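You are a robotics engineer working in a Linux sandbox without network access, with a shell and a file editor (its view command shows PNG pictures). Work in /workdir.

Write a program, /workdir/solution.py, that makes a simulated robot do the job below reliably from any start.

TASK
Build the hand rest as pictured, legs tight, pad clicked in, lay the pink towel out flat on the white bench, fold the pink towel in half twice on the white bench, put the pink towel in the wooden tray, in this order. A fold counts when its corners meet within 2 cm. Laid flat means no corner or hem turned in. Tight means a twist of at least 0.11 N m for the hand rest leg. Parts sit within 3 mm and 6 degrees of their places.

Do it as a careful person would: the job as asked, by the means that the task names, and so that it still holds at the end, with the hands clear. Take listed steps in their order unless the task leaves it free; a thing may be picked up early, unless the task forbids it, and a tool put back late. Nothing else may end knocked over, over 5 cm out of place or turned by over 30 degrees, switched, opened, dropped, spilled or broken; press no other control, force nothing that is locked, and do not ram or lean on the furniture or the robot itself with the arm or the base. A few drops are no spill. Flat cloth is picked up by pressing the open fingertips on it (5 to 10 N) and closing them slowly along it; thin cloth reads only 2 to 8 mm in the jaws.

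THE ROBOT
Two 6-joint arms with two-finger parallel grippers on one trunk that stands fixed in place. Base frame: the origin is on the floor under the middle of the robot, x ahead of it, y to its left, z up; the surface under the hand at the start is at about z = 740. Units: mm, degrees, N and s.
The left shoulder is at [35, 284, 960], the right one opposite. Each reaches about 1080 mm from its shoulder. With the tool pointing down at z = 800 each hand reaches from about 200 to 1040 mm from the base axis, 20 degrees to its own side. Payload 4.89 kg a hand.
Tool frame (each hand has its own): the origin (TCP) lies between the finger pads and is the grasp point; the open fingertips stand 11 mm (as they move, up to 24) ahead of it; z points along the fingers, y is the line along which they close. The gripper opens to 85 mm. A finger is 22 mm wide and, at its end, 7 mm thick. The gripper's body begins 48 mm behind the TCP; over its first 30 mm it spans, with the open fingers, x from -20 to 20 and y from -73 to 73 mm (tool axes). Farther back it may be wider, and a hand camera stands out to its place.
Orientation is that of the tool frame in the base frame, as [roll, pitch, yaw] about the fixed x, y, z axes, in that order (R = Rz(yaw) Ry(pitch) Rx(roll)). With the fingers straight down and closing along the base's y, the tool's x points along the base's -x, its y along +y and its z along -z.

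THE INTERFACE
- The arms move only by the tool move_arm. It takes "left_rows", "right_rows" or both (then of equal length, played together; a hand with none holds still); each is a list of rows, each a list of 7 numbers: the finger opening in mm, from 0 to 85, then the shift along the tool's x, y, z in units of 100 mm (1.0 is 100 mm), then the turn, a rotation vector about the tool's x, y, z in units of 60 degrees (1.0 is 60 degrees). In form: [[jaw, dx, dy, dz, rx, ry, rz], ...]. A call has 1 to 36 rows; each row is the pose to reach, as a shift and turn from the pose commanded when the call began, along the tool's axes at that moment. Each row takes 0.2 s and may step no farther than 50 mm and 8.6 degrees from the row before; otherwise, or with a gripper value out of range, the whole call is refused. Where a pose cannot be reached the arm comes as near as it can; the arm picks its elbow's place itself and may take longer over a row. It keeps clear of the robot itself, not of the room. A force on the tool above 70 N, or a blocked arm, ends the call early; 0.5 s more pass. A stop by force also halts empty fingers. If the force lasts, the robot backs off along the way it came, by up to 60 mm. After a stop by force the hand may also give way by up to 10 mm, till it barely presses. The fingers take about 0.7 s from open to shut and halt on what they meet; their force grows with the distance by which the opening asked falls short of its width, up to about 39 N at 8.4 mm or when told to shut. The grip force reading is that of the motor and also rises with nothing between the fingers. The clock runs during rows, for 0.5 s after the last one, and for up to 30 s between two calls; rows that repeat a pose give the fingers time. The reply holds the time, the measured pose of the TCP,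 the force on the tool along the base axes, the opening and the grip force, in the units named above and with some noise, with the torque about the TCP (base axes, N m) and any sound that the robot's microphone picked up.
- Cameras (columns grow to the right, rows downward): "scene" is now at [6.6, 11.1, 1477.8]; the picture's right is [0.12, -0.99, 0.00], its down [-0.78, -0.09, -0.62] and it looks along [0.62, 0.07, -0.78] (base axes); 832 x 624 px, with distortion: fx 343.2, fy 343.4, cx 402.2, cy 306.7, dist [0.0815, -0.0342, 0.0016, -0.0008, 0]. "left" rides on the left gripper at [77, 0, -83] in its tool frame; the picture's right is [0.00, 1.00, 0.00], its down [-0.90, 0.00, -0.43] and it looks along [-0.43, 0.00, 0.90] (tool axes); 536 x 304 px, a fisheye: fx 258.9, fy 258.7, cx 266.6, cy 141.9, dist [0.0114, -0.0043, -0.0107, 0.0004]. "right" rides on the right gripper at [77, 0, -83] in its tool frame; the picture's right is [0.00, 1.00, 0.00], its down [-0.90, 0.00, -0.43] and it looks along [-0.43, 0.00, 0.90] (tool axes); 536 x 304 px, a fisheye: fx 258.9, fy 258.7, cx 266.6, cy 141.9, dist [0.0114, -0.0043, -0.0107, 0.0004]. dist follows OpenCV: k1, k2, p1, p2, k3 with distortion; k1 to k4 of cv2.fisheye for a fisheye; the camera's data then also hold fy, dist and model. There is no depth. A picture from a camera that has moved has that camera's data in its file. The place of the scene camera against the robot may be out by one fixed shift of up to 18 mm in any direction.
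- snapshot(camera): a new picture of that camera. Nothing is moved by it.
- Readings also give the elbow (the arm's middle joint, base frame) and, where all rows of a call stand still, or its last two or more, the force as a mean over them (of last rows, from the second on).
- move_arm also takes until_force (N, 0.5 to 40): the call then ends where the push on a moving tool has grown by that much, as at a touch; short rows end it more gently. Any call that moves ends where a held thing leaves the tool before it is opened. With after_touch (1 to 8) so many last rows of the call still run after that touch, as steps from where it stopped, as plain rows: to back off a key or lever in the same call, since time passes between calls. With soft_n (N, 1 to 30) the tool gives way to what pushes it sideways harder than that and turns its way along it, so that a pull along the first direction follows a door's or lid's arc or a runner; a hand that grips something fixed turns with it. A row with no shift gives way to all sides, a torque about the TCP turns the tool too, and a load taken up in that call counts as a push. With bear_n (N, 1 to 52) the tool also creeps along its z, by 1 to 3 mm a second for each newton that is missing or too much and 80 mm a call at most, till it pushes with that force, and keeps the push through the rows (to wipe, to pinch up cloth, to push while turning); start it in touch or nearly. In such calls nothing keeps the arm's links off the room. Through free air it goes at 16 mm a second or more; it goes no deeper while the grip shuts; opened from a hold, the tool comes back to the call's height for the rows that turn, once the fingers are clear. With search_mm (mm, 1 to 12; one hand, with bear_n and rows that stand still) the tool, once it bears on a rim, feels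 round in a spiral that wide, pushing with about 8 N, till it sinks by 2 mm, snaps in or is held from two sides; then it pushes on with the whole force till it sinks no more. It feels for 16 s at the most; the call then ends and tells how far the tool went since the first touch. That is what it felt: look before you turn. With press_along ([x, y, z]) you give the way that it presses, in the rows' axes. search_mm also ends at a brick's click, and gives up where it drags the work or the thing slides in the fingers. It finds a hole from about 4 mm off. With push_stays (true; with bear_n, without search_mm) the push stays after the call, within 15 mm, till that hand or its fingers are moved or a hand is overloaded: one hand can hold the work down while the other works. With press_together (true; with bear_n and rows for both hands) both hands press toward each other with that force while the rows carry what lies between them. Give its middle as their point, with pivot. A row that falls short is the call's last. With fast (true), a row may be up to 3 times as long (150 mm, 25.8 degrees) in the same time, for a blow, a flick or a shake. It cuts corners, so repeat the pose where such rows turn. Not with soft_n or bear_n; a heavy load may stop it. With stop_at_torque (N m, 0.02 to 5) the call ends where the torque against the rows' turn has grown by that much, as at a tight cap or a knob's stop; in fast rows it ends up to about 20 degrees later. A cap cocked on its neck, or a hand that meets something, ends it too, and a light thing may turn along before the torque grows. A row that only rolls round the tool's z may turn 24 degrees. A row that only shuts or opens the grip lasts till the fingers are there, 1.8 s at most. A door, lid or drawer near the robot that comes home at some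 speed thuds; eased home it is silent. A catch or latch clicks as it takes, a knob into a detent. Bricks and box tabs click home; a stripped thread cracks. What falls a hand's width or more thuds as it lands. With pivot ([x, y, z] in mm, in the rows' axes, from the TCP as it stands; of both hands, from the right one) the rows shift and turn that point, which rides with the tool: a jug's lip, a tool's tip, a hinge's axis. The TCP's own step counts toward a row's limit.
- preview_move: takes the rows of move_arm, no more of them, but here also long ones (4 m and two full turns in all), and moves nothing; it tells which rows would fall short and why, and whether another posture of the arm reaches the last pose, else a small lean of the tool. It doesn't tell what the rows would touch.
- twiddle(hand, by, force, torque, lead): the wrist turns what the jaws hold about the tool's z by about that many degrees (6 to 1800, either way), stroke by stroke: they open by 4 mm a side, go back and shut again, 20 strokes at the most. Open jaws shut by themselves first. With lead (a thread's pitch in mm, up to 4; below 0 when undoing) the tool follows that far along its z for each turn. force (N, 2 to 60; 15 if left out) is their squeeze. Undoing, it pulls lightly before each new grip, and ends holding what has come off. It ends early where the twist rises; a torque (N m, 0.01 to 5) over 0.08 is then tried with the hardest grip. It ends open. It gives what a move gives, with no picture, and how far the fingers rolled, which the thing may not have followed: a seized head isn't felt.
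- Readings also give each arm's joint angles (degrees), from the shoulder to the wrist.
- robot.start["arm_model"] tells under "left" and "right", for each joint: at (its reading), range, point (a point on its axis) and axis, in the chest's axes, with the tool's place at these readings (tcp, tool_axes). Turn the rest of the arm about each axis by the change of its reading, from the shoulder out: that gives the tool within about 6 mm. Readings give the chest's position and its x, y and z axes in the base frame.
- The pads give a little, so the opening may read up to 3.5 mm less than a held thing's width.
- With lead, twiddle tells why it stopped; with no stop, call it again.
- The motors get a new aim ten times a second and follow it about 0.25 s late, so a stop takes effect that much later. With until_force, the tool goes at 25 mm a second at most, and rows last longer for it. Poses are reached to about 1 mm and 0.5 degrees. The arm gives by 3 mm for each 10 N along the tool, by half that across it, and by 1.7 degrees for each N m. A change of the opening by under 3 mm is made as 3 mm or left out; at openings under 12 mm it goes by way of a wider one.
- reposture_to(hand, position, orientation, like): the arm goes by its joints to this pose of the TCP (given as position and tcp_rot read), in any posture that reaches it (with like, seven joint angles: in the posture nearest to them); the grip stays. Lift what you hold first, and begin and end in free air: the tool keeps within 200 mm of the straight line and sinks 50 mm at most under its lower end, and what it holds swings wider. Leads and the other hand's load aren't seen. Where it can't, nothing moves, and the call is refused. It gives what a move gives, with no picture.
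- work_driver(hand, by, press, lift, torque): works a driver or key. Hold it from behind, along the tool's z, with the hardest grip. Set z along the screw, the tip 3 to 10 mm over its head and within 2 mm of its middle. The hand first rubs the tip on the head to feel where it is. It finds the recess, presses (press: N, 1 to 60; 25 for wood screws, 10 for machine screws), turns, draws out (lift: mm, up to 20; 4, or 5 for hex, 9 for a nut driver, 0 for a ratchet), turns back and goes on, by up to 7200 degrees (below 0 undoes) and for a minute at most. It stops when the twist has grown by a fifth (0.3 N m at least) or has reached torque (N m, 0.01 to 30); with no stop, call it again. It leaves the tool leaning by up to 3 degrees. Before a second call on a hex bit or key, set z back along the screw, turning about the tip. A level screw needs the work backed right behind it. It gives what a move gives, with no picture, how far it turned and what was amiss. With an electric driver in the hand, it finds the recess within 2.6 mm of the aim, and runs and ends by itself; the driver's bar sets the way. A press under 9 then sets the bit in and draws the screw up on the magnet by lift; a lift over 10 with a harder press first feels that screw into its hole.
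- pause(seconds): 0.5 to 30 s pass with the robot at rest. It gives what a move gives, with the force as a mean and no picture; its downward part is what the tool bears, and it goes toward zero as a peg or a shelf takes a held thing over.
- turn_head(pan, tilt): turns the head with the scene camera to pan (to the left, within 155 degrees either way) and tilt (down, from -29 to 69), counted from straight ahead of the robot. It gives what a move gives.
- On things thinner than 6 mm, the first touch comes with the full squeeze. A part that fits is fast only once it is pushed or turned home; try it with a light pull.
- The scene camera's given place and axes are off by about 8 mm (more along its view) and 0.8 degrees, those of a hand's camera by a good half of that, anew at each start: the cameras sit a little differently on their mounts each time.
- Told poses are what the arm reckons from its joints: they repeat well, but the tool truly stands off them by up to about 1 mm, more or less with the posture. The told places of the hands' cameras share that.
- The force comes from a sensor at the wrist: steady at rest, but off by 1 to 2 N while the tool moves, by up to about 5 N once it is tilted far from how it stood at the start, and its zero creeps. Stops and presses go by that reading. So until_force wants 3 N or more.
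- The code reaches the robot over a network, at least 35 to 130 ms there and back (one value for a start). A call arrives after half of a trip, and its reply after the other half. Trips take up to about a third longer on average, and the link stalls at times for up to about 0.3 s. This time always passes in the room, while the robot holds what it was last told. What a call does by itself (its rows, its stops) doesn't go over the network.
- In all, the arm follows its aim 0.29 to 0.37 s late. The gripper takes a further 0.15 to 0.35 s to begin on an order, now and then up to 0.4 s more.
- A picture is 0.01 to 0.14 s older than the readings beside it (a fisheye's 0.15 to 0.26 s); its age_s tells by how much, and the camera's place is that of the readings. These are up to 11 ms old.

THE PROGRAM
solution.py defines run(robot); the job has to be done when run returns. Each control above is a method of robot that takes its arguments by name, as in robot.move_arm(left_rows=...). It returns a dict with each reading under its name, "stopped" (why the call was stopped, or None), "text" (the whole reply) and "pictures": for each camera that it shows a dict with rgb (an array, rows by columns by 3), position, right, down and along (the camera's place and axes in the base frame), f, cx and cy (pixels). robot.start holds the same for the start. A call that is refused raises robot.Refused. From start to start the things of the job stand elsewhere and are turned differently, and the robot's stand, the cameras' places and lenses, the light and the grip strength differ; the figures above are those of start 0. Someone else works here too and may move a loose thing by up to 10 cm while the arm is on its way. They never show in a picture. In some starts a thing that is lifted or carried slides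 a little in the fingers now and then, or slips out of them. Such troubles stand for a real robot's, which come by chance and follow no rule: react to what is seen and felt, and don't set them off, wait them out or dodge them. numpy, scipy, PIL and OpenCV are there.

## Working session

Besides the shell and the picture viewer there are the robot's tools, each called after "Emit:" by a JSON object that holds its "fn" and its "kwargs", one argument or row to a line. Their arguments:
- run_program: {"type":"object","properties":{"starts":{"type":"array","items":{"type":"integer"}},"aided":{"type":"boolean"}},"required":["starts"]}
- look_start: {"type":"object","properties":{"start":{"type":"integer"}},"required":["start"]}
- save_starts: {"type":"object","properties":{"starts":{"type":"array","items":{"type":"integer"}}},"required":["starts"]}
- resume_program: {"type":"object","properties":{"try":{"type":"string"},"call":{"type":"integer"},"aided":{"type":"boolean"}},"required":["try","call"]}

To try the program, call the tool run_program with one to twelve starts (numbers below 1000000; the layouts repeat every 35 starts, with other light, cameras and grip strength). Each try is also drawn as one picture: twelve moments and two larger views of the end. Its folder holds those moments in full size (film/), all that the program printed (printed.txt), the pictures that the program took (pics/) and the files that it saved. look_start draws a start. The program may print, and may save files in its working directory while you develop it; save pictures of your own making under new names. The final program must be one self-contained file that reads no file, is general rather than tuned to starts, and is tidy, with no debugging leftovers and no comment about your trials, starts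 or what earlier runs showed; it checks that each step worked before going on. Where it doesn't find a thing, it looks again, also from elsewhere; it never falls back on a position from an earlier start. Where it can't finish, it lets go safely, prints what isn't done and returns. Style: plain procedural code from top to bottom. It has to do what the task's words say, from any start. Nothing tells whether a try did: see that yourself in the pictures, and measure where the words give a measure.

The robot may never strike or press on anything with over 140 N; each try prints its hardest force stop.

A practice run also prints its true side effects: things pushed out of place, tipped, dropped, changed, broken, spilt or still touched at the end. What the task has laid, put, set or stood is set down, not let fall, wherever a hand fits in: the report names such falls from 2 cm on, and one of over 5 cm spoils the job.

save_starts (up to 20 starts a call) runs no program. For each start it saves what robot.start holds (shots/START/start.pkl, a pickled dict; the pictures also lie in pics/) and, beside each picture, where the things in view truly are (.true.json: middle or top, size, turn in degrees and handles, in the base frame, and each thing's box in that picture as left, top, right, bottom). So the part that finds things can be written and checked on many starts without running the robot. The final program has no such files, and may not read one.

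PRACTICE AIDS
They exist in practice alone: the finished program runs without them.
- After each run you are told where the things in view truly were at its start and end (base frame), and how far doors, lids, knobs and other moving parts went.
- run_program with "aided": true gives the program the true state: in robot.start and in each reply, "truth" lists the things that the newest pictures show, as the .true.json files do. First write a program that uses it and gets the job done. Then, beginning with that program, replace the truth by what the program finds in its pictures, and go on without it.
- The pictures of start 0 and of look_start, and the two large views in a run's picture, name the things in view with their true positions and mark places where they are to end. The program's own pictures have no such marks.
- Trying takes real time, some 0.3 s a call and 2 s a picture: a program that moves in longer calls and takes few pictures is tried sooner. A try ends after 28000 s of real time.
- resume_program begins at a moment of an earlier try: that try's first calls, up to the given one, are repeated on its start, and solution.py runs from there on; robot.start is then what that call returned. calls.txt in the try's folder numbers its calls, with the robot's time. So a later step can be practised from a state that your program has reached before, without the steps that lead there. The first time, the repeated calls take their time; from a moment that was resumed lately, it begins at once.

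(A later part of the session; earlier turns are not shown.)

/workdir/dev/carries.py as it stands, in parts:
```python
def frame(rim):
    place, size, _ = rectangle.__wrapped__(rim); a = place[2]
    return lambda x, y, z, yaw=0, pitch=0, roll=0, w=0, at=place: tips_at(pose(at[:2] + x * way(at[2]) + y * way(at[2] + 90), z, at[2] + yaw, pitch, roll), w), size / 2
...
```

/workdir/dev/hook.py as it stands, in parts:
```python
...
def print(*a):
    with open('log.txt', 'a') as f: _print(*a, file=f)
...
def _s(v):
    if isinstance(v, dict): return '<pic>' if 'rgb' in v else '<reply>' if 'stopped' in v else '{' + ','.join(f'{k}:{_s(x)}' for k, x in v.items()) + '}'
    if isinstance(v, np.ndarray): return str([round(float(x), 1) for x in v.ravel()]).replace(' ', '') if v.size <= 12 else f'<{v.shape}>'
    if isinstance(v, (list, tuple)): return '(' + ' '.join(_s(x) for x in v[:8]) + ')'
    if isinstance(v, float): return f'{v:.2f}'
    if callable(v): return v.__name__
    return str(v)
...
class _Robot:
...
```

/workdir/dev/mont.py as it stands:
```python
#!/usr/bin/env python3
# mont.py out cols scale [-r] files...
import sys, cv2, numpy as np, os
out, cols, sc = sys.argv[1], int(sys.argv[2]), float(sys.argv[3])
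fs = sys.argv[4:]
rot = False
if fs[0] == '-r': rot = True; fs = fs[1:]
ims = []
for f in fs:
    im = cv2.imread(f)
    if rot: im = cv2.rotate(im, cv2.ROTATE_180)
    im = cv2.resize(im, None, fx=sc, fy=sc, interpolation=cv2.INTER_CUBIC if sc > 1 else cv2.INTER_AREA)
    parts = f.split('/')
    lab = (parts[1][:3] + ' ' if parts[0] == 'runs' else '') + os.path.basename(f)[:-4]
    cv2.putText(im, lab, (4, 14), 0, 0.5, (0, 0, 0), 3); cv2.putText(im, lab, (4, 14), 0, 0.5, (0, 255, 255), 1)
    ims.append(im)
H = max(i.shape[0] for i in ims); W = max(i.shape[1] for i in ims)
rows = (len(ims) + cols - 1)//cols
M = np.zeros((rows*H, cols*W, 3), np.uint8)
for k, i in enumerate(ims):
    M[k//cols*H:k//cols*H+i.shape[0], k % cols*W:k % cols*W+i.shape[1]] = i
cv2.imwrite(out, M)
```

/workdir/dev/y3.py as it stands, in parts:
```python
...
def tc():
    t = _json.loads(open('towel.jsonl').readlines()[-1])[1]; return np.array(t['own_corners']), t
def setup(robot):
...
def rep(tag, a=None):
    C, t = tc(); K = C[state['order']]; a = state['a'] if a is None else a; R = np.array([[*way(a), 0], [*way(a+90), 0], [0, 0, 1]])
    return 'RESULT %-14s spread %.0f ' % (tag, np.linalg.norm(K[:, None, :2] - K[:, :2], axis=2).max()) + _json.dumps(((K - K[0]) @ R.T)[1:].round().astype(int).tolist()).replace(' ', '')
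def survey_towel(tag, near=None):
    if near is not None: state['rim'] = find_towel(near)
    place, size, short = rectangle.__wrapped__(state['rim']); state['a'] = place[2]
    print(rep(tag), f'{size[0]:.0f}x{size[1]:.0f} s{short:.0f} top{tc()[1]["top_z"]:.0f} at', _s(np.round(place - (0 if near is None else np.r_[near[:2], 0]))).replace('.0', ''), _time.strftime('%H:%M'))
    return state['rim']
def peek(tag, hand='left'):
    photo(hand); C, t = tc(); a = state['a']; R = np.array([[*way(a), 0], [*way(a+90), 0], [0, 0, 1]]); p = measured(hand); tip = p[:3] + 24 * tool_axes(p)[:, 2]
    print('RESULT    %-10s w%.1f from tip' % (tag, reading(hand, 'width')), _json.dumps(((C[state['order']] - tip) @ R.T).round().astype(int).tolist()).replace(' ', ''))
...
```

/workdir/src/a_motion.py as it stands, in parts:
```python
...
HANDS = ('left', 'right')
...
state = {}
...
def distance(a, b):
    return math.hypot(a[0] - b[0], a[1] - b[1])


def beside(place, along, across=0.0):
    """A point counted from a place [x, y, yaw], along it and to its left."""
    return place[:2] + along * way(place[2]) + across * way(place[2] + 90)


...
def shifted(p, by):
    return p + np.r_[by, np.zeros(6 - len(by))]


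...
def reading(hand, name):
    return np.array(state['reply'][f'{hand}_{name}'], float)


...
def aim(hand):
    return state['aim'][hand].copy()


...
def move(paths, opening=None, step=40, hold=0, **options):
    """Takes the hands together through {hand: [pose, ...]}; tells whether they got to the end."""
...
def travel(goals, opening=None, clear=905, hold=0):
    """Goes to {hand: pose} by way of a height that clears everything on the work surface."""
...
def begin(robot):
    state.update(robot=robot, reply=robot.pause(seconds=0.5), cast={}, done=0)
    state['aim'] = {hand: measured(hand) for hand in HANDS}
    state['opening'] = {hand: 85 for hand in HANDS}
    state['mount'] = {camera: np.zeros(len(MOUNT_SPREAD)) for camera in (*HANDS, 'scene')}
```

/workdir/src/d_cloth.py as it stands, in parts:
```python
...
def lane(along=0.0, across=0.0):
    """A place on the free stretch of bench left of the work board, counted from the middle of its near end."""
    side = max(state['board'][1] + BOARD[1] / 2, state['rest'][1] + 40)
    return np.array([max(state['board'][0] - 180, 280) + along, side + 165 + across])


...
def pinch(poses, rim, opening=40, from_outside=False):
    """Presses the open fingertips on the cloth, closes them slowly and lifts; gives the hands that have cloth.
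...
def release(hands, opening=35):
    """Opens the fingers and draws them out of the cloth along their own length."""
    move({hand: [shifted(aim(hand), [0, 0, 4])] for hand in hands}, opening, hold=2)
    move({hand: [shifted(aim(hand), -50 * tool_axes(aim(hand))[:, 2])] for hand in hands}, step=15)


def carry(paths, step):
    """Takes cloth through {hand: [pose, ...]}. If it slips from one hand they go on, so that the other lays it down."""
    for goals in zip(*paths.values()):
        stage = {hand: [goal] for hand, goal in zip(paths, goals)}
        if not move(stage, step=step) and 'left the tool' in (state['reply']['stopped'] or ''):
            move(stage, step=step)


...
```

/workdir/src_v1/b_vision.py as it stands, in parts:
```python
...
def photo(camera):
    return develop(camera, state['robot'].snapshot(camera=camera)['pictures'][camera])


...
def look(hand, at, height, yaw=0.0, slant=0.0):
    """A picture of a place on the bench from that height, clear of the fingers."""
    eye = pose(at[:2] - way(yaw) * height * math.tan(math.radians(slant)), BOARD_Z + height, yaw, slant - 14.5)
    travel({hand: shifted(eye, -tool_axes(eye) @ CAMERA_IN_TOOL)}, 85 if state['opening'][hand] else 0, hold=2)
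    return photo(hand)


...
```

View /workdir/w/m.png

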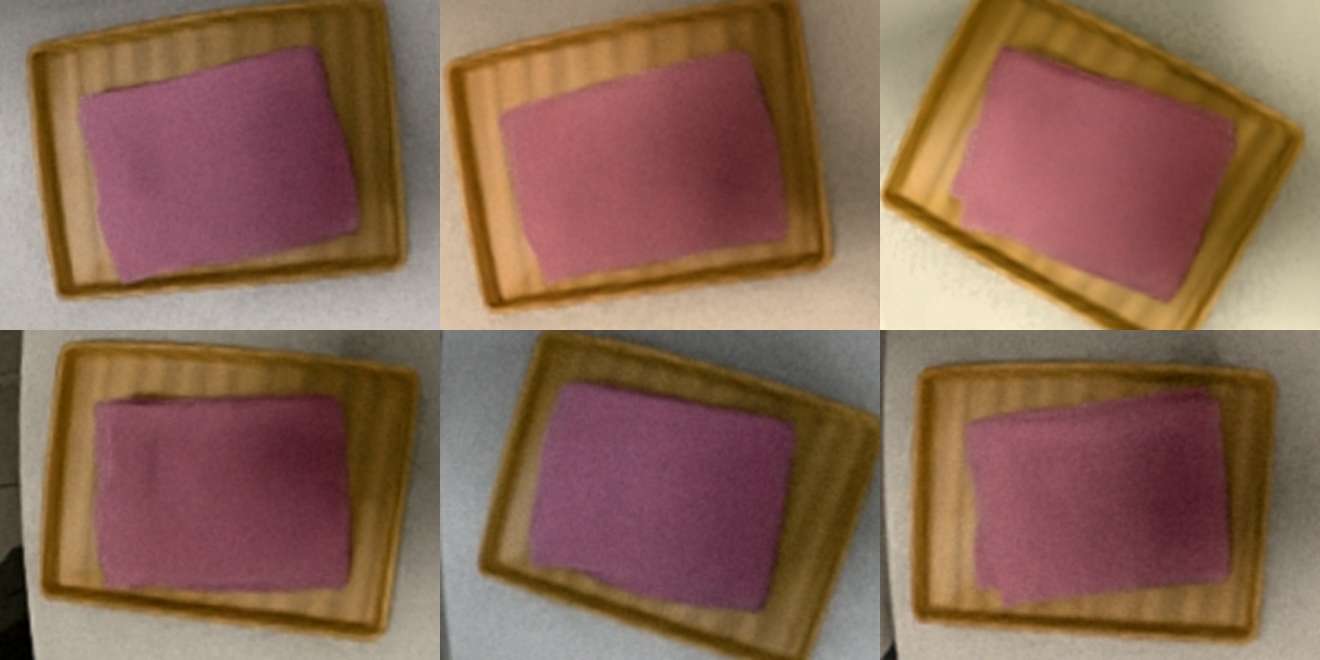

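```bash
cd /workdir && for n in 018 019 020 021 022 023 024 025; do echo == $n; grep -h "RESULT" runs/${n}_*/log.txt | cut -c8-125; done; grep -n "^TRIM" src_v1/e_fold.py; cat dev/v1.py dev/v2.py | head -20; bash dev/R 026 | grep "##\|variant\|ROSS\|TRAY" | cut -c1-130
```

```text
== 018
fold1 [-1.0,8.0,5.0] [-2.0,4.0,11.0]
fold2 spread 64 [[-14,-4,0],[-15,4,5],[-18,2,19],[46,-2,32]] at [346.8,155.0] diag 143 0.26 782.0
carry spread 111 [[50,-19,0],[50,-12,4],[-56,13,4],[-44,17,7]] at [413.5,161.8] diag 132 0.33 769.0
== 019
fold1 [-1.0,8.0,5.0] [-2.0,4.0,11.0]
across 14 14 36 width 6.9 [-0.4,13.7,27.1] [3.6,17.7,-4.9]
  after [709.0,165.0,758.0] [709.0,166.0,743.0]
across 9 14 36 width 2.8 [0.2,10.9,23.2] [35.2,14.9,-64.8]
  after [728.0,167.0,757.0] [726.0,166.0,743.0]
across 4 14 36 width 2.8 [0.3,14.6,16.3] [28.3,16.6,-65.7]
  after [746.0,169.0,757.0] [741.0,169.0,743.0]
side 8 16 40 width 7.1 [15.0,2.7,7.3] [9.0,3.7,-4.7]
  after [750.0,189.0,752.0] [741.0,193.0,743.0]
diag 14 14 36 width 3.7 [17.7,16.8,4.1] [25.7,24.8,-64.9]
  after [750.0,195.0,755.0] [746.0,198.0,743.0]
side 8 10 36 width 6.0 [7.9,1.4,8.1] [2.9,3.4,-4.9]
  after [751.0,222.0,762.0] [744.0,224.0,756.0]
== 020
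fold1 [-1.0,8.0,5.0] [-2.0,4.0,11.0]
fold2 spread 46 [[19,4,8],[17,11,13],[-24,-10,0],[-11,-5,15]] at [292.2,127.5] diag 158 0.28 770.0
tray spread 58 [[26,-7,0],[15,6,2],[-31,-4,3],[-10,5,12]] at [444.0,529.0] diag 121 0.28 776.0
== 021
fold1 [-1.0,8.0,5.0] [-2.0,4.0,11.0]
fold2 spread 18 [[-5,-4,0],[-6,4,6],[-1,0,17],[12,0,23]] at [329.0,141.0] diag 151 0.27 776.0
side 14 28 70 width 13.6 [-14.4,-1.5,2.3] [-15.4,1.5,5.3] [-13.4,4.5,12.3] [-1.4,5.5,30.3]
side spread 19 [[-3,4,0],[-6,5,5],[0,-3,12],[10,-5,18]] at [320.2,160.2] diag 146 0.25 776.0
across 28 16 70 width 15.2 [-0.5,20.2,-4.5] [-3.5,21.2,-4.5] [-5.5,11.2,26.5] [0.5,10.2,45.5]
across spread 28 [[-4,5,0],[-12,2,3],[0,-5,15],[16,-1,23]] at [286.5,162.2] diag 149 0.27 770.0
== 022
reach (400.0, -295.0) [[1, 0], [1, 0], [1, 1], [1, 0]]
reach (400.0, -245.0) [[1, 0], [1, 0], [1, 1], [1, 1]]
reach (450.0, -245.0) [[1, 0], [1, 0], [1, 1], [1, 1]]
reach (450.0, -195.0) [[1, 0], [1, 0], [0, 0], [1, 0]]
reach (450.0, -145.0) [[1, 0], [1, 0], [0, 0], [0, 0]]
reach (500.0, -295.0) [[1, 0], [1, 0], [1, 1], [1, 1]]
reach (500.0, -245.0) [[1, 0], [1, 0], [1, 1], [1, 1]]
reach (500.0, -195.0) [[1, 0], [1, 0], [0, 1], [1, 0]]
reach (500.0, -145.0) [[1, 0], [1, 0], [0, 0], [1, 0]]
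reach (550.0, -345.0) [[1, 0], [1, 0], [1, 1], [1, 0]]
reach (550.0, -295.0) [[1, 0], [1, 0], [1, 1], [1, 1]]
reach (550.0, -245.0) [[1, 0], [1, 0], [1, 1], [1, 1]]
reach (550.0, -195.0) [[1, 0], [1, 0], [1, 1], [1, 1]]
reach (550.0, -145.0) [[1, 0], [1, 0], [0, 1], [1, 0]]
reach (600.0, -345.0) [[1, 0], [1, 0], [1, 1], [1, 1]]
reach (600.0, -295.0) [[1, 0], [1, 0], [1, 1], [1, 1]]
reach (600.0, -195.0) [[0, 0], [1, 0], [1, 1], [1, 1]]
fold1 [2.0,-5.0,6.0] [2.0,-7.0,7.0]
fold2 spread 379 [[-190,2,0],[-188,-3,6],[190,-3,7],[188,4,0]] at [503.5,-9.0] diag -89 0.51 768.0
tray spread 379 [[-184,-44,0],[-181,-48,6],[185,43,7],[181,49,0]] at [503.5,-9.0] diag -89 0.51 768.0
== 023
fold1 [-1.0,8.0,5.0] [-2.0,4.0,11.0]
reach (400.0, -295.0) 11 11 11 11
reach (400.0, -245.0) 11 11 11 11
reach (450.0, -245.0) 11 11 11 11
reach (450.0, -195.0) 11 11 11 01
reach (450.0, -145.0) 11 11 11 01
reach (500.0, -295.0) 11 11 11 11
reach (500.0, -245.0) 11 11 11 11
reach (500.0, -195.0) 11 11 11 11
reach (500.0, -145.0) 11 11 11 01
reach (550.0, -345.0) 11 11 11 11
reach (550.0, -295.0) 11 11 11 11
reach (550.0, -245.0) 11 11 11 11
reach (550.0, -195.0) 11 11 11 11
reach (550.0, -145.0) 11 11 11 11
reach (600.0, -345.0) 11 11 11 11
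reach (600.0, -295.0) 11 11 11 11
reach (600.0, -195.0) 11 11 11 11
fold2 spread 14 [[-1,-1,0],[-2,6,6],[-4,-3,19],[8,-3,24]] at [333.2,138.5] diag 150 0.26 773.0
tray spread 12 [[2,0,0],[2,5,3],[-6,-3,23],[3,-3,33]] at [369.0,521.2] diag 152 0.2 802.0
== 024
before spread 14 [[-1,-1,0],[-2,6,6],[-4,-3,19],[8,-3,24]] at [333.2,138.5] diag 150 0.26 773.0
tray spread 23 [[9,-4,0],[5,1,0],[-12,5,22],[-3,-1,27]] at [415.0,544.5] diag 125 0.21 796.0
== 025
before spread 14 [[-1,-1,0],[-2,6,6],[-4,-3,19],[8,-3,24]] at [333.2,138.5] diag 150 0.26 773.0
tray spread 15 [[1,-5,0],[-2,4,2],[-7,-2,26],[8,3,38]] at [368.0,523.0] diag 135 0.25 795.0
5:TRIM = {'lean1': 42, 'pick': 0, 'drop': 15, 'off': 80, 'dy': 3, 'z': 772, 'aside': 56, 'inset': 34, 'tl': 15}
def variant(robot):
    V = [4, 10, 25, 34, 11, 26, 33, 6, 19, 7, 17, 23, which(robot)].index(which(robot))
    if V % 3 == 2: TRIM.update(pick=0, off=76)
    TRIM['tl'] = [0, 15][V % 2]; TRIM['lean1'] = [30, 42][V // 6]
    print('RESULT variant', {k: TRIM[k] for k in ('pick', 'tl', 'lean1')})
def variant(robot):
    V = [4, 11, 26, 34, 6, 0, 1, 2, 3, 18, 20, 8, which(robot)].index(which(robot))
    TRIM['aside'] = [56, 42][V % 2]; TRIM['lean1'] = [42, 48][V // 2 % 2]
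    print('RESULT variant', {k: TRIM[k] for k in ('aside', 'lean1')})
def _C(): return np.array(_json.loads(open('towel.jsonl').readlines()[-1])[1]['own_corners'])
_carry = carry
def carry(paths, step):
    for n, goals in enumerate(zip(*paths.values())):
        _carry({h: [g] for h, g in zip(paths, goals)}, step)
        if state.get('last') == 'fold_across' and n in (2, 3):
            photo('right'); print('RESULT   stage', n, 'slid', _s(_C()[state['order'][0], :2] - state['near0']))
def _rep(tag, place):
    look('left', place[:2], 250, place[2] - 90); K = _C()[state['order']]; a = place[2]; R = np.array([[*way(a), 0], [*way(a+90), 0], [0, 0, 1]])
    print('RESULT   ', tag, 'spread %.0f' % np.linalg.norm(K[:, None, :2] - K[:, :2], axis=2).max(), _json.dumps(((K - K[0]) @ R.T)[1:].round().astype(int).tolist()).replace(' ', ''), 'top', _json.loads(open('towel.jsonl').readlines()[-1])[1]['top_z'])
_fp = fold_and_put_away; _ft = find_towel
## 144 spans: 
variant {pick: -15, tl: 0, lean1: 30}
## 146 spans: 
variant {pick: -15, tl: 15, lean1: 42}
## 147 spans: 310 223 344 219 378 215 185 243 
variant {pick: -15, tl: 15, lean1: 42}
f=2 194x144 s8 open0.26 top772 ROSS spread 16 [[2,8,4],[3,1,21],[15,4,24]] slid [8,-10]
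f=2 187x131 s13 open0.26 top782 TRAY spread 17 [[-4,4,5],[-2,5,14],[13,8,21]] off [6,-4] 8
## 150 spans: 451 228 
variant {pick: -15, tl: 15, lean1: 30}
f=2 193x145 s9 open0.27 top772 ROSS spread 15 [[0,10,4],[-6,11,17],[8,6,22]] slid [1,-12]
f=2 182x138 s11 open0.26 top788 TRAY spread 22 [[-4,12,0],[-4,22,14],[7,20,26]] off [3,-13] 3
## 151 spans: 
variant {pick: -15, tl: 0, lean1: 30}
## 157 spans: 433 233 220 247 
variant {pick: -15, tl: 0, lean1: 42}
f=2 198x145 s16 open0.27 top779 ROSS spread 18 [[4,6,7],[-8,7,12],[10,9,25]] slid [-2,-11]
f=2 193x135 s14 open0.26 top781 TRAY spread 16 [[-2,5,6],[-14,6,9],[2,9,23]] off [-2,-12] 7
## 159 spans: 409 226 
variant {pick: 0, tl: 0, lean1: 42}
f=2 192x143 s12 open0.26 top771 ROSS spread 15 [[-1,7,6],[-9,-1,19],[4,-7,25]] slid [-2,-13]
f=2 195x134 s14 open0.27 top777 TRAY spread 18 [[-12,5,2],[-7,10,14],[6,9,19]] off [-0,-3] 3
## 163 spans: 451 223 
variant {pick: 0, tl: 15, lean1: 42}
f=2 199x143 s12 open0.26 top770 ROSS spread 16 [[-1,7,5],[-13,-4,20],[3,-6,22]] slid [-1,-13]
f=2 192x134 s14 open0.26 top781 TRAY spread 15 [[3,10,4],[-8,4,13],[7,4,19]] off [8,-10] 2
## 165 spans: 0 228 402 221 
variant {pick: 0, tl: 0, lean1: 30}
f=2 202x142 s15 open0.27 top773 ROSS spread 22 [[3,9,5],[-18,3,4],[-2,-3,24]] slid [5,-10]
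f=2 190x137 s13 open0.26 top781 TRAY spread 16 [[-2,7,4],[-10,9,9],[5,4,23]] off [-3,-16] 3
## 166 spans: 
variant {pick: 0, tl: 15, lean1: 30}
## 173 spans: 269 219 220 191 241 
variant {pick: -15, tl: 0, lean1: 42}
f=1 386x144 s11 open0.51 top763 ROSS spread 379 [[3,5,5],[379,2,7],[378,0,1]] slid [12,-8]
f=2 200x145 s19 open0.27 top774 ROSS spread 22 [[4,5,5],[-18,7,6],[-4,2,23]] slid [15,-18]
f=2 187x138 s13 open0.26 top786 TRAY spread 26 [[-9,9,14],[-21,16,16],[-5,13,36]] off [-3,-17] 7
## 174 spans: 
variant {pick: -15, tl: 15, lean1: 30}
```

```bash
cd /workdir && cp -r src src_v2 && cat >> dev/carries.py <<'E'
def dress(P, x, y, dx, dy, n=3, w=0, yaw=-90):
    travel({'left': P(x, y, 785, yaw, 0, 0, w)}, w, clear=820)
    move({'left': [P(x, y, 748, yaw, 0, 0, w)]}, step=3, until_force=3); z = aim('left')[2] - P(x, y, 0, yaw, 0, 0, w)[2]
    move({'left': [P(x + dx, y + dy, z, yaw, 0, 0, w)]}, step=2, **({'bear_n': n} if n else {})); f = reading('left', 'wrist_force')
    move({'left': [shifted(aim('left'), [0, 0, 60])]}, step=15); photo('left')
    print(rep(f'dress {dx},{dy} n{n}'), 'z%.0f' % z, _s(f), 'A', _s(tc()[0][state['order'][0]]), 'top', tc()[1]['top_z'])
E
bash dev/Y y5 <<E
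$(cat dev/carries.py)
def run(robot):
    setup(robot); rim = survey_towel('before'); P, (L, W) = frame(rim)
    print('RESULT A', _s(tc()[0][state['order'][0]]))
    dress(P, 50 - L, W - 35, -8, 0, 0)
    dress(P, 50 - L, W - 35, -8, 0, 0)
    dress(P, 50 - L, W - 35, 16, 0, 0)
    dress(P, 50 - L, W - 35, 0, 8, 0)
    dress(P, 100 - L, W - 35, -10, 0, 0)
    dress(P, 50 - L, W - 35, -8, 0, 8)
    rim = survey_towel('after', lane(120, 40))
E
```

```text
unused: ['which', 'by_hem', 'by_crease', 'by_side', 'by_edge', 'by_long_hems'] | lines 1197
```

Emit:
{"fn": "resume_program", "kwargs": {
  "try": "029_start174",
  "call": 282,
  "aided": true
}}

```text
start 174: the program ran to its end; ended at 814 s after 44 calls; force stops 0; side effects: none; picture: runs/036_start174/film.png
truly, at the start (base frame, mm): hand rest deck middle [545.0, -247.0, 754.0], turned 0.0 degrees; hand rest leg middle [354.0, -295.0, 780.0], turned -7.0 degrees; hand rest leg middle [374.0, -138.0, 780.0], turned -148.0 degrees; wrist pad middle [594.0, -387.0, 761.0], turned -8.0 degrees; pink towel middle [519.0, 76.0, 768.0], its own corners [[433.0, 141.0, 743.0], [558.0, 82.0, 742.0], [485.0, -42.0, 743.0], [520.0, 197.0, 743.0]], 20% lying open; white bench top [695.0, 90.0, 740.0], turned 90.0 degrees; wooden tray top [484.0, 389.0, 746.0], turned -82.0 degrees; purple work board middle [500.0, -245.0, 747.0], turned -90.0 degrees; leaflet middle [814.0, 441.0, 873.0], turned -97.0 degrees; hand rest base middle [545.0, -153.0, 756.0], turned 0.0 degrees; wooden tray middle [484.0, 389.0, 754.0], turned -82.0 degrees
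truly, at the end (base frame, mm): hand rest deck middle [544.0, -153.0, 825.0], turned 0.0 degrees; hand rest leg middle [609.0, -153.0, 792.0], turned -4.0 degrees; hand rest leg middle [479.0, -153.0, 792.0], turned -145.0 degrees; wrist pad middle [544.0, -153.0, 843.0], turned 0.0 degrees; pink towel middle [398.0, 94.0, 752.0], its own corners [[307.0, 145.0, 764.0], [298.0, 139.0, 745.0], [298.0, 145.0, 752.0], [291.0, 141.0, 758.0]], 26% lying open; white bench top [695.0, 90.0, 740.0], turned 90.0 degrees; wooden tray top [484.0, 389.0, 746.0], turned -82.0 degrees; purple work board middle [500.0, -245.0, 747.0], turned -90.0 degrees; hand rest base middle [544.0, -153.0, 756.0], turned 0.0 degrees
```

```bash
cd /workdir && bash dev/N
```

```text
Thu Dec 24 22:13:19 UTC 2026
# runs/036_start174
layout 34 22:07:47
before         spread 16 [[2,6,7],[-8,2,14],[8,1,19]] 196x141 s7 top771 at [425,94,9] 22:07
A [316.0,136.0,745.0]
dress -8,0 n0  spread 16 [[1,6,7],[-8,2,13],[9,3,19]] z753 [1.2,-0.5,3.1] A [308.0,133.0,745.0] top 770.0
dress -8,0 n0  spread 16 [[1,6,7],[-8,2,13],[9,4,19]] z754 [1.2,-0.1,3.4] A [300.0,131.0,745.0] top 770.0
dress 16,0 n0  spread 18 [[1,6,6],[-8,3,13],[11,3,19]] z754 [-1.7,-0.7,3.4] A [315.0,137.0,745.0] top 770.0
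dress 0,8 n0   spread 17 [[1,6,6],[-8,3,13],[10,4,19]] z754 [0.3,-1.5,3.0] A [314.0,146.0,745.0] top 770.0
dress -10,0 n0 spread 16 [[1,7,7],[-6,4,13],[10,5,19]] z754 [1.0,-0.7,3.6] A [305.0,141.0,745.0] top 769.0
dress -8,0 n8  spread 16 [[1,6,7],[-7,3,13],[10,5,19]] z754 [1.8,0.4,5.6] A [298.0,139.0,745.0] top 769.0
after          spread 16 [[1,6,7],[-7,3,13],[10,4,19]] 197x142 s9 top769 at [-33,3,10] 22:12
319 323 325 327 332 337 342 348 353 358 360 362 364 
```

```bash
cd /workdir && cat >> dev/carries.py <<'E'
def hem_to_tray(rim, aside=42, inset=34, w=70, end=-50, z=770, tl=15, roll=8):
    P, (L, W) = frame(rim); x, y = inset - L, W - aside; to = state['tray']
    pinch({'left': P(x, y, 750, -90, -12, roll, w)}, rim, w); peek('pinched')
    carry({'left': [P(x + 40, y, 850, -90, -12, 8), P(x + 110, y, 975, -90, -12, 8), P(94, y, 985, -90, -12, at=to), P(94, y, 966, -90, -12, at=to)]}, 25); state['a'] = to[2]; y -= 8
    carry({'left': [P(xx, y, zz, -94, -12, r, at=to) for xx, zz, r in ((94, 891, 0), (35, 861, 0), (-12, 811, tl), (end, z, tl))]}, 18); peek('laid')
    release(['left'], w); photo('left'); print(rep('released'), 'top', tc()[1]['top_z'])
    return lambda *a, **k: P(*a, **k, at=to)
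E
bash dev/Y y6 <<E
$(cat dev/carries.py)
def run(robot):
    setup(robot); rim = survey_towel('before')
    P = hem_to_tray(rim)
    dress(P, 20, 10, 12, -4, 0)
    dress(P, 32, 6, 12, -4, 0)
    dress(P, -30, 30, 0, 0, 0)
    dress(P, 20, 10, 0, -10, 0)
    rim = survey_towel('after', state['tray'])
E
```

```text
unused: ['which', 'by_hem', 'by_crease', 'by_side', 'by_edge', 'by_long_hems'] | lines 1202
```

Emit:
{"fn": "resume_program", "kwargs": {
  "try": "029_start174",
  "call": 282,
  "aided": true
}}

```text
start 174: the program crashed; ended at 812 s after 45 calls; force stops 0; side effects: none; picture: runs/037_start174/film.png
truly, at the start (base frame, mm): hand rest deck middle [545.0, -247.0, 754.0], turned 0.0 degrees; hand rest leg middle [354.0, -295.0, 780.0], turned -7.0 degrees; hand rest leg middle [374.0, -138.0, 780.0], turned -148.0 degrees; wrist pad middle [594.0, -387.0, 761.0], turned -8.0 degrees; pink towel middle [519.0, 76.0, 768.0], its own corners [[433.0, 141.0, 743.0], [558.0, 82.0, 742.0], [485.0, -42.0, 743.0], [520.0, 197.0, 743.0]], 20% lying open; white bench top [695.0, 90.0, 740.0], turned 90.0 degrees; wooden tray top [484.0, 389.0, 746.0], turned -82.0 degrees; purple work board middle [500.0, -245.0, 747.0], turned -90.0 degrees; leaflet middle [814.0, 441.0, 873.0], turned -97.0 degrees; hand rest base middle [545.0, -153.0, 756.0], turned 0.0 degrees; wooden tray middle [484.0, 389.0, 754.0], turned -82.0 degrees
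truly, at the end (base frame, mm): hand rest deck middle [544.0, -153.0, 825.0], turned 0.0 degrees; hand rest leg middle [609.0, -153.0, 792.0], turned -4.0 degrees; hand rest leg middle [479.0, -153.0, 792.0], turned -145.0 degrees; wrist pad middle [544.0, -153.0, 843.0], turned 0.0 degrees; pink towel middle [482.0, 380.0, 760.0], its own corners [[396.0, 430.0, 776.0], [401.0, 422.0, 749.0], [389.0, 429.0, 752.0], [383.0, 426.0, 758.0]], 24% lying open; white bench top [695.0, 90.0, 740.0], turned 90.0 degrees; wooden tray top [484.0, 389.0, 746.0], turned -82.0 degrees; wooden tray middle [484.0, 389.0, 754.0], turned -82.0 degrees; leaflet middle [814.0, 441.0, 873.0], turned -97.0 degrees; purple work board middle [500.0, -245.0, 747.0], turned -90.0 degrees; hand rest base middle [544.0, -153.0, 756.0], turned 0.0 degrees
Traceback (most recent call last):
  File "solution.py", line 1202, in run
    rim = survey_towel('after', state['tray'])
  File "solution.py", line 1130, in survey_towel
    if near is not None: state['rim'] = find_towel(near)
                                        ~~~~~~~~~~^^^^^^
  File "solution.py", line 676, in find_towel
    rim = trace_towel([look('left', near + side, 420, yaw) for side in ((-77, 110), (77, 0), (-77, -110))], z)
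                                    ~~~~~^~~~~~
ValueError: operands could not be broadcast together with shapes (3,) (2,)
```

```bash
cd /workdir && bash dev/N
```

```text
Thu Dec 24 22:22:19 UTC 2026
# runs/037_start174
layout 34 22:15:36
before         spread 16 [[2,6,7],[-8,2,14],[8,1,19]] 195x142 s8 top771 at [424,94,9] 22:15
   pinched    w17.6 from tip [[-8,28,-15],[-17,32,-9],[-22,27,-8],[-18,27,22]]
   laid       w17.3 from tip [[-3,29,-17],[-12,34,-10],[-18,29,-10],[-17,29,21]]
released       spread 26 [[-13,9,3],[-26,5,9],[-17,5,31]] top 793.0
dress 12,-4 n0 spread 25 [[-12,8,3],[-25,3,10],[-15,5,32]] z760 [-2.2,0.3,2.5] A [406.0,425.0,749.0] top 792.0
dress 12,-4 n0 spread 23 [[-8,8,3],[-23,4,13],[-9,6,33]] z759 [-1.8,0.9,2.4] A [407.0,425.0,749.0] top 789.0
dress 0,0 n0   spread 19 [[-12,10,3],[-17,7,8],[-5,10,26]] z760 [-1.0,-0.2,3.0] A [401.0,422.0,749.0] top 785.0
dress 0,-10 n0 spread 18 [[-11,9,3],[-17,6,9],[-4,9,27]] z760 [-0.1,2.5,3.3] A [401.0,422.0,749.0] top 785.0
319 323 325 327 332 341 345 350 355 360 365 
```

```bash
cd /workdir && cat >> dev/carries.py <<'E'
def quick(robot):
    begin(_Robot(robot))
    for c in (*HANDS, 'scene'): state['cast'][c] = np.ones(3)
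    state.update(board=np.array([500., -245, 0]), rest=np.array([545., -153, 0]), tray=np.array([484., 389, 8]), order=[1, 2, 3, 0], a=9)
    K = np.array([beside(np.array([424.5, 94, 9]), a * 97.7, b * 70.8) for a, b in ((-1, -1), (1, -1), (1, 1), (-1, 1), (-1, -1))])
    return np.vstack([np.linspace(p, q, 70, endpoint=False) for p, q in zip(K, K[1:])])
def fin():
    look('left', state['tray'][:2] - [60, 0], 200, -90, 25); t = tc()[1]; c = np.array(t['corners'])
    print(rep('end'), 'top', t['top_z'], 'A', _s(tc()[0][1]), 'size %.0f %.0f' % (distance(c[0], c[1]), distance(c[1], c[2])), _time.strftime('%H:%M'))
E
cat > dev/Q <<'E'
#!/bin/bash
cd /workdir; (cat dev/carries.py; echo "def run(robot):"; echo "    rim = quick(robot); print('RESULT', '''$1'''[:100]); $1; fin()") | bash dev/Y q | cut -d'|' -f2
E
bash dev/Q "hem_to_tray(rim, end=-40, z=797, tl=0)"
```

```text
 lines 1205
```

Emit:
{"fn": "resume_program", "kwargs": {
  "try": "029_start174",
  "call": 282,
  "aided": true
}}

```text
start 174: the program ran to its end; ended at 774 s after 20 calls; force stops 0; side effects: none; picture: runs/038_start174/film.png
truly, at the start (base frame, mm): hand rest deck middle [545.0, -247.0, 754.0], turned 0.0 degrees; hand rest leg middle [354.0, -295.0, 780.0], turned -7.0 degrees; hand rest leg middle [374.0, -138.0, 780.0], turned -148.0 degrees; wrist pad middle [594.0, -387.0, 761.0], turned -8.0 degrees; pink towel middle [519.0, 76.0, 768.0], its own corners [[433.0, 141.0, 743.0], [558.0, 82.0, 742.0], [485.0, -42.0, 743.0], [520.0, 197.0, 743.0]], 20% lying open; white bench top [695.0, 90.0, 740.0], turned 90.0 degrees; wooden tray top [484.0, 389.0, 746.0], turned -82.0 degrees; purple work board middle [500.0, -245.0, 747.0], turned -90.0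 degrees; leaflet middle [814.0, 441.0, 873.0], turned -97.0 degrees; hand rest base middle [545.0, -153.0, 756.0], turned 0.0 degrees; wooden tray middle [484.0, 389.0, 754.0], turned -82.0 degrees
truly, at the end (base frame, mm): hand rest deck middle [544.0, -153.0, 825.0], turned 0.0 degrees; hand rest leg middle [609.0, -153.0, 792.0], turned -4.0 degrees; hand rest leg middle [479.0, -153.0, 792.0], turned -145.0 degrees; wrist pad middle [544.0, -153.0, 843.0], turned 0.0 degrees; pink towel middle [469.0, 382.0, 760.0], its own corners [[375.0, 420.0, 770.0], [371.0, 417.0, 749.0], [364.0, 418.0, 753.0], [362.0, 418.0, 759.0]], 25% lying open; white bench top [695.0, 90.0, 740.0], turned 90.0 degrees; wooden tray top [484.0, 389.0, 746.0], turned -82.0 degrees; wooden tray middle [484.0, 389.0, 754.0], turned -82.0 degrees; purple work board middle [500.0, -245.0, 747.0], turned -90.0 degrees; hand rest base middle [544.0, -153.0, 756.0], turned 0.0 degrees; leaflet middle [814.0, 441.0, 873.0], turned -97.0 degrees
```

```bash
cd /workdir && bash dev/N; bash dev/Q "hem_to_tray(rim, end=-45, z=785, tl=-20)"
```

```text
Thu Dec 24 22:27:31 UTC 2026
# runs/038_start174
hem_to_tray(rim, end=-40, z=797, tl=0)
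   pinched    w17.6 from tip [[-5,27,-13],[-14,34,-7],[-22,28,-7],[-20,26,22]]
   laid       w17.6 from tip [[-7,29,-13],[-13,35,-5],[-21,30,-5],[-15,28,24]]
released       spread 13 [[-7,2,4],[-9,2,10],[4,2,21]] top 788.0
end            spread 13 [[-7,2,4],[-9,2,10],[4,2,21]] top 788.0 A [371.0,417.0,749.0] size 122 179 22:26
319 325 334 337 339  lines 1205
```

Emit:
{"fn": "resume_program", "kwargs": {
  "try": "029_start174",
  "call": 282,
  "aided": true
}}

```text
start 174: the program ran to its end; ended at 774 s after 20 calls; force stops 0; side effects: none; picture: runs/039_start174/film.png
truly, at the start (base frame, mm): hand rest deck middle [545.0, -247.0, 754.0], turned 0.0 degrees; hand rest leg middle [354.0, -295.0, 780.0], turned -7.0 degrees; hand rest leg middle [374.0, -138.0, 780.0], turned -148.0 degrees; wrist pad middle [594.0, -387.0, 761.0], turned -8.0 degrees; pink towel middle [519.0, 76.0, 768.0], its own corners [[433.0, 141.0, 743.0], [558.0, 82.0, 742.0], [485.0, -42.0, 743.0], [520.0, 197.0, 743.0]], 20% lying open; white bench top [695.0, 90.0, 740.0], turned 90.0 degrees; wooden tray top [484.0, 389.0, 746.0], turned -82.0 degrees; purple work board middle [500.0, -245.0, 747.0], turned -90.0 degrees; leaflet middle [814.0, 441.0, 873.0], turned -97.0 degrees; hand rest base middle [545.0, -153.0, 756.0], turned 0.0 degrees; wooden tray middle [484.0, 389.0, 754.0], turned -82.0 degrees
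truly, at the end (base frame, mm): hand rest deck middle [544.0, -153.0, 825.0], turned 0.0 degrees; hand rest leg middle [609.0, -153.0, 792.0], turned -4.0 degrees; hand rest leg middle [479.0, -153.0, 792.0], turned -145.0 degrees; wrist pad middle [544.0, -153.0, 843.0], turned 0.0 degrees; pink towel middle [470.0, 384.0, 759.0], its own corners [[373.0, 415.0, 766.0], [369.0, 415.0, 749.0], [359.0, 413.0, 754.0], [358.0, 413.0, 760.0]], 25% lying open; white bench top [695.0, 90.0, 740.0], turned 90.0 degrees; wooden tray top [484.0, 389.0, 746.0], turned -82.0 degrees; wooden tray middle [484.0, 389.0, 754.0], turned -82.0 degrees; purple work board middle [500.0, -245.0, 747.0], turned -90.0 degrees; hand rest base middle [544.0, -153.0, 756.0], turned 0.0 degrees; leaflet middle [814.0, 441.0, 873.0], turned -97.0 degrees
```

```bash
cd /workdir && bash dev/N
```

```text
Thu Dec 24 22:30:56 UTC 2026
# runs/039_start174
hem_to_tray(rim, end=-45, z=785, tl=-20)
   pinched    w18.0 from tip [[-4,29,-8],[-14,33,-6],[-20,30,-7],[-19,27,22]]
   laid       w16.4 from tip [[-8,27,-10],[-16,32,1],[-22,28,3],[-9,25,27]]
released       spread 15 [[-10,-1,5],[-11,0,11],[4,-1,17]] top 781.0
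end            spread 15 [[-10,-1,5],[-11,0,11],[4,-1,17]] top 781.0 A [369.0,415.0,749.0] size 128 178 22:30
319 325 334 337 339 
```

```bash
cd /workdir && bash dev/Q "hem_to_tray(rim, end=-40, z=803, tl=-18)"
```

```text
 lines 1205
```

Emit:
{"fn": "resume_program", "kwargs": {
  "try": "029_start174",
  "call": 282,
  "aided": true
}}

```text
start 174: the program ran to its end; ended at 775 s after 20 calls; force stops 0; side effects: none; picture: runs/040_start174/film.png
truly, at the start (base frame, mm): hand rest deck middle [545.0, -247.0, 754.0], turned 0.0 degrees; hand rest leg middle [354.0, -295.0, 780.0], turned -7.0 degrees; hand rest leg middle [374.0, -138.0, 780.0], turned -148.0 degrees; wrist pad middle [594.0, -387.0, 761.0], turned -8.0 degrees; pink towel middle [519.0, 76.0, 768.0], its own corners [[433.0, 141.0, 743.0], [558.0, 82.0, 742.0], [485.0, -42.0, 743.0], [520.0, 197.0, 743.0]], 20% lying open; white bench top [695.0, 90.0, 740.0], turned 90.0 degrees; wooden tray top [484.0, 389.0, 746.0], turned -82.0 degrees; purple work board middle [500.0, -245.0, 747.0], turned -90.0 degrees; leaflet middle [814.0, 441.0, 873.0], turned -97.0 degrees; hand rest base middle [545.0, -153.0, 756.0], turned 0.0 degrees; wooden tray middle [484.0, 389.0, 754.0], turned -82.0 degrees
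truly, at the end (base frame, mm): hand rest deck middle [544.0, -153.0, 825.0], turned 0.0 degrees; hand rest leg middle [609.0, -153.0, 792.0], turned -4.0 degrees; hand rest leg middle [479.0, -153.0, 792.0], turned -145.0 degrees; wrist pad middle [544.0, -153.0, 843.0], turned 0.0 degrees; pink towel middle [464.0, 385.0, 758.0], its own corners [[366.0, 421.0, 767.0], [361.0, 417.0, 750.0], [355.0, 419.0, 755.0], [354.0, 420.0, 761.0]], 26% lying open; white bench top [695.0, 90.0, 740.0], turned 90.0 degrees; wooden tray top [484.0, 389.0, 746.0], turned -82.0 degrees; wooden tray middle [484.0, 389.0, 754.0], turned -82.0 degrees; purple work board middle [500.0, -245.0, 747.0], turned -90.0 degrees; hand rest base middle [544.0, -153.0, 756.0], turned 0.0 degrees; leaflet middle [814.0, 441.0, 873.0], turned -97.0 degrees
```

```bash
cd /workdir && bash dev/N; python3 dev/mont.py w/m.png 2 1.2 runs/0{38,39,40}_start174/pics/339_left.png runs/040_start174/pics/334_left.png
```

```text
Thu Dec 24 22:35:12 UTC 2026
# runs/040_start174
hem_to_tray(rim, end=-40, z=803, tl=-18)
   pinched    w18.0 from tip [[-4,29,-8],[-14,33,-6],[-20,30,-7],[-19,27,22]]
   laid       w16.7 from tip [[-9,28,-9],[-15,32,2],[-22,28,3],[-9,25,28]]
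released       spread 12 [[-6,3,5],[-7,4,11],[6,3,17]] top 777.0
end            spread 12 [[-6,3,5],[-7,4,11],[6,3,17]] top 777.0 A [361.0,417.0,750.0] size 134 179 22:34
319 325 334 337 339 
```

View /workdir/w/m.png

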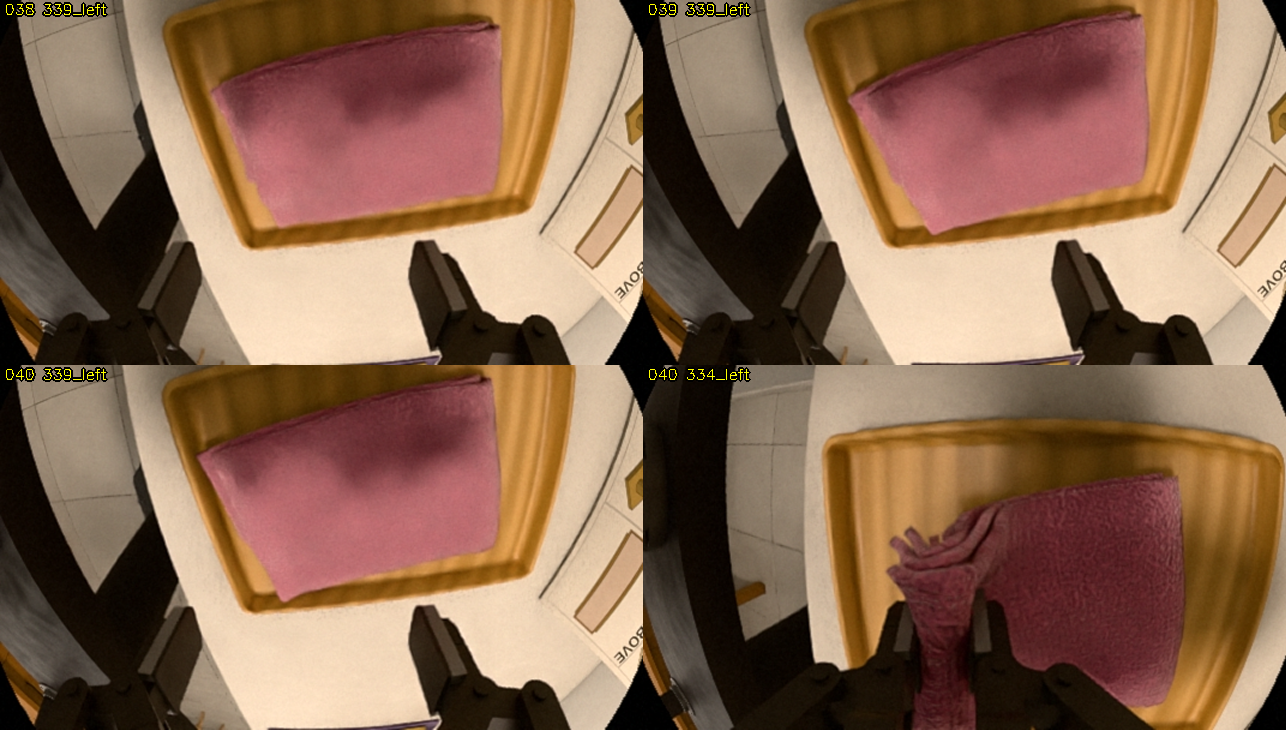

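```bash
cd /workdir && cat >> dev/carries.py <<'E'
def square_up(rim, aside=42, inset=34, w=70, dx=35, z=797, tl=-18):
    P, (L, W) = frame(rim); x, y = inset - L, W - aside
    pinch({'left': P(x, y, 750, -90, -12, 8, w)}, rim, w); peek('pinched')
    carry({'left': [P(x + dx, y, z, -90, -12, tl)]}, 18)
    release(['left'], w); return survey_towel('squared', lane(110, 40))
E
bash dev/Q "hem_to_tray(square_up(rim), end=-32, z=803, tl=-18)"
```

```text
 lines 1210
```

Emit:
{"fn": "resume_program", "kwargs": {
  "try": "029_start174",
  "call": 282,
  "aided": true
}}

```text
start 174: the program ran to its end; ended at 806 s after 34 calls; force stops 0; side effects: none; picture: runs/041_start174/film.png
truly, at the start (base frame, mm): hand rest deck middle [545.0, -247.0, 754.0], turned 0.0 degrees; hand rest leg middle [354.0, -295.0, 780.0], turned -7.0 degrees; hand rest leg middle [374.0, -138.0, 780.0], turned -148.0 degrees; wrist pad middle [594.0, -387.0, 761.0], turned -8.0 degrees; pink towel middle [519.0, 76.0, 768.0], its own corners [[433.0, 141.0, 743.0], [558.0, 82.0, 742.0], [485.0, -42.0, 743.0], [520.0, 197.0, 743.0]], 20% lying open; white bench top [695.0, 90.0, 740.0], turned 90.0 degrees; wooden tray top [484.0, 389.0, 746.0], turned -82.0 degrees; purple work board middle [500.0, -245.0, 747.0], turned -90.0 degrees; leaflet middle [814.0, 441.0, 873.0], turned -97.0 degrees; hand rest base middle [545.0, -153.0, 756.0], turned 0.0 degrees; wooden tray middle [484.0, 389.0, 754.0], turned -82.0 degrees
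truly, at the end (base frame, mm): hand rest deck middle [544.0, -153.0, 825.0], turned 0.0 degrees; hand rest leg middle [609.0, -153.0, 792.0], turned -4.0 degrees; hand rest leg middle [479.0, -153.0, 792.0], turned -145.0 degrees; wrist pad middle [544.0, -153.0, 843.0], turned 0.0 degrees; pink towel middle [499.0, 395.0, 762.0], its own corners [[654.0, 398.0, 758.0], [373.0, 417.0, 751.0], [382.0, 427.0, 758.0], [391.0, 385.0, 766.0]], 32% lying open; white bench top [695.0, 90.0, 740.0], turned 90.0 degrees; wooden tray top [484.0, 389.0, 746.0], turned -82.0 degrees; wooden tray middle [484.0, 389.0, 754.0], turned -82.0 degrees; purple work board middle [500.0, -245.0, 747.0], turned -90.0 degrees; hand rest base middle [544.0, -153.0, 756.0], turned 0.0 degrees; leaflet middle [814.0, 441.0, 873.0], turned -97.0 degrees
```

```bash
cd /workdir && bash dev/N
```

```text
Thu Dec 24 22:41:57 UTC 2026
# runs/041_start174
hem_to_tray(square_up(rim), end=-32, z=803, tl=-18)
   pinched    w18.0 from tip [[-4,29,-8],[-14,33,-6],[-20,30,-7],[-19,27,22]]
squared        spread 160 [[-6,1,6],[1,-31,10],[154,-2,29]] 195x143 s8 top806 at [-35,0,12] 22:37
   pinched    w14.0 from tip [[-16,29,-15],[-19,31,-9],[-7,1,-2],[75,41,-16]]
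   laid       w13.1 from tip [[-26,28,-7],[-20,32,1],[-6,0,1],[204,-35,-48]]
released       spread 282 [[10,9,7],[13,-34,15],[276,-58,7]] top 799.0
end            spread 282 [[10,9,7],[13,-34,15],[276,-58,7]] top 799.0 A [373.0,417.0,751.0] size 102 264 22:41
319 325 330 332 334 340 349 352 354 
```

```bash
cd /workdir && python3 dev/mont.py w/m.png 2 1.2 runs/041_start174/pics/{325,330,332,340}_left.png; sed -n '283,300p' runs/041_start174/calls.txt | cut -c1-150; ls runs/041_start174/film
```

```text
283 739.2 s pause
284 746.5 s move_arm
285 748.8 s move_arm
286 754.3 s move_arm
287 755.6 s move_arm
288 755.6 s snapshot
289 757.1 s move_arm
290 758.4 s move_arm
291 759.8 s move_arm
292 766.3 s move_arm
293 766.3 s snapshot
294 768.8 s move_arm
295 768.9 s snapshot
296 771.4 s move_arm
297 771.4 s snapshot
298 778.9 s move_arm
299 781.1 s move_arm
300 786.3 s move_arm
00_738s.png
01_738s.png
02_738s.png
03_779s.png
04_779s.png
05_779s.png
06_779s.png
07_779s.png
08_779s.png
09_806s.png
10_806s.png
11_806s.png
```

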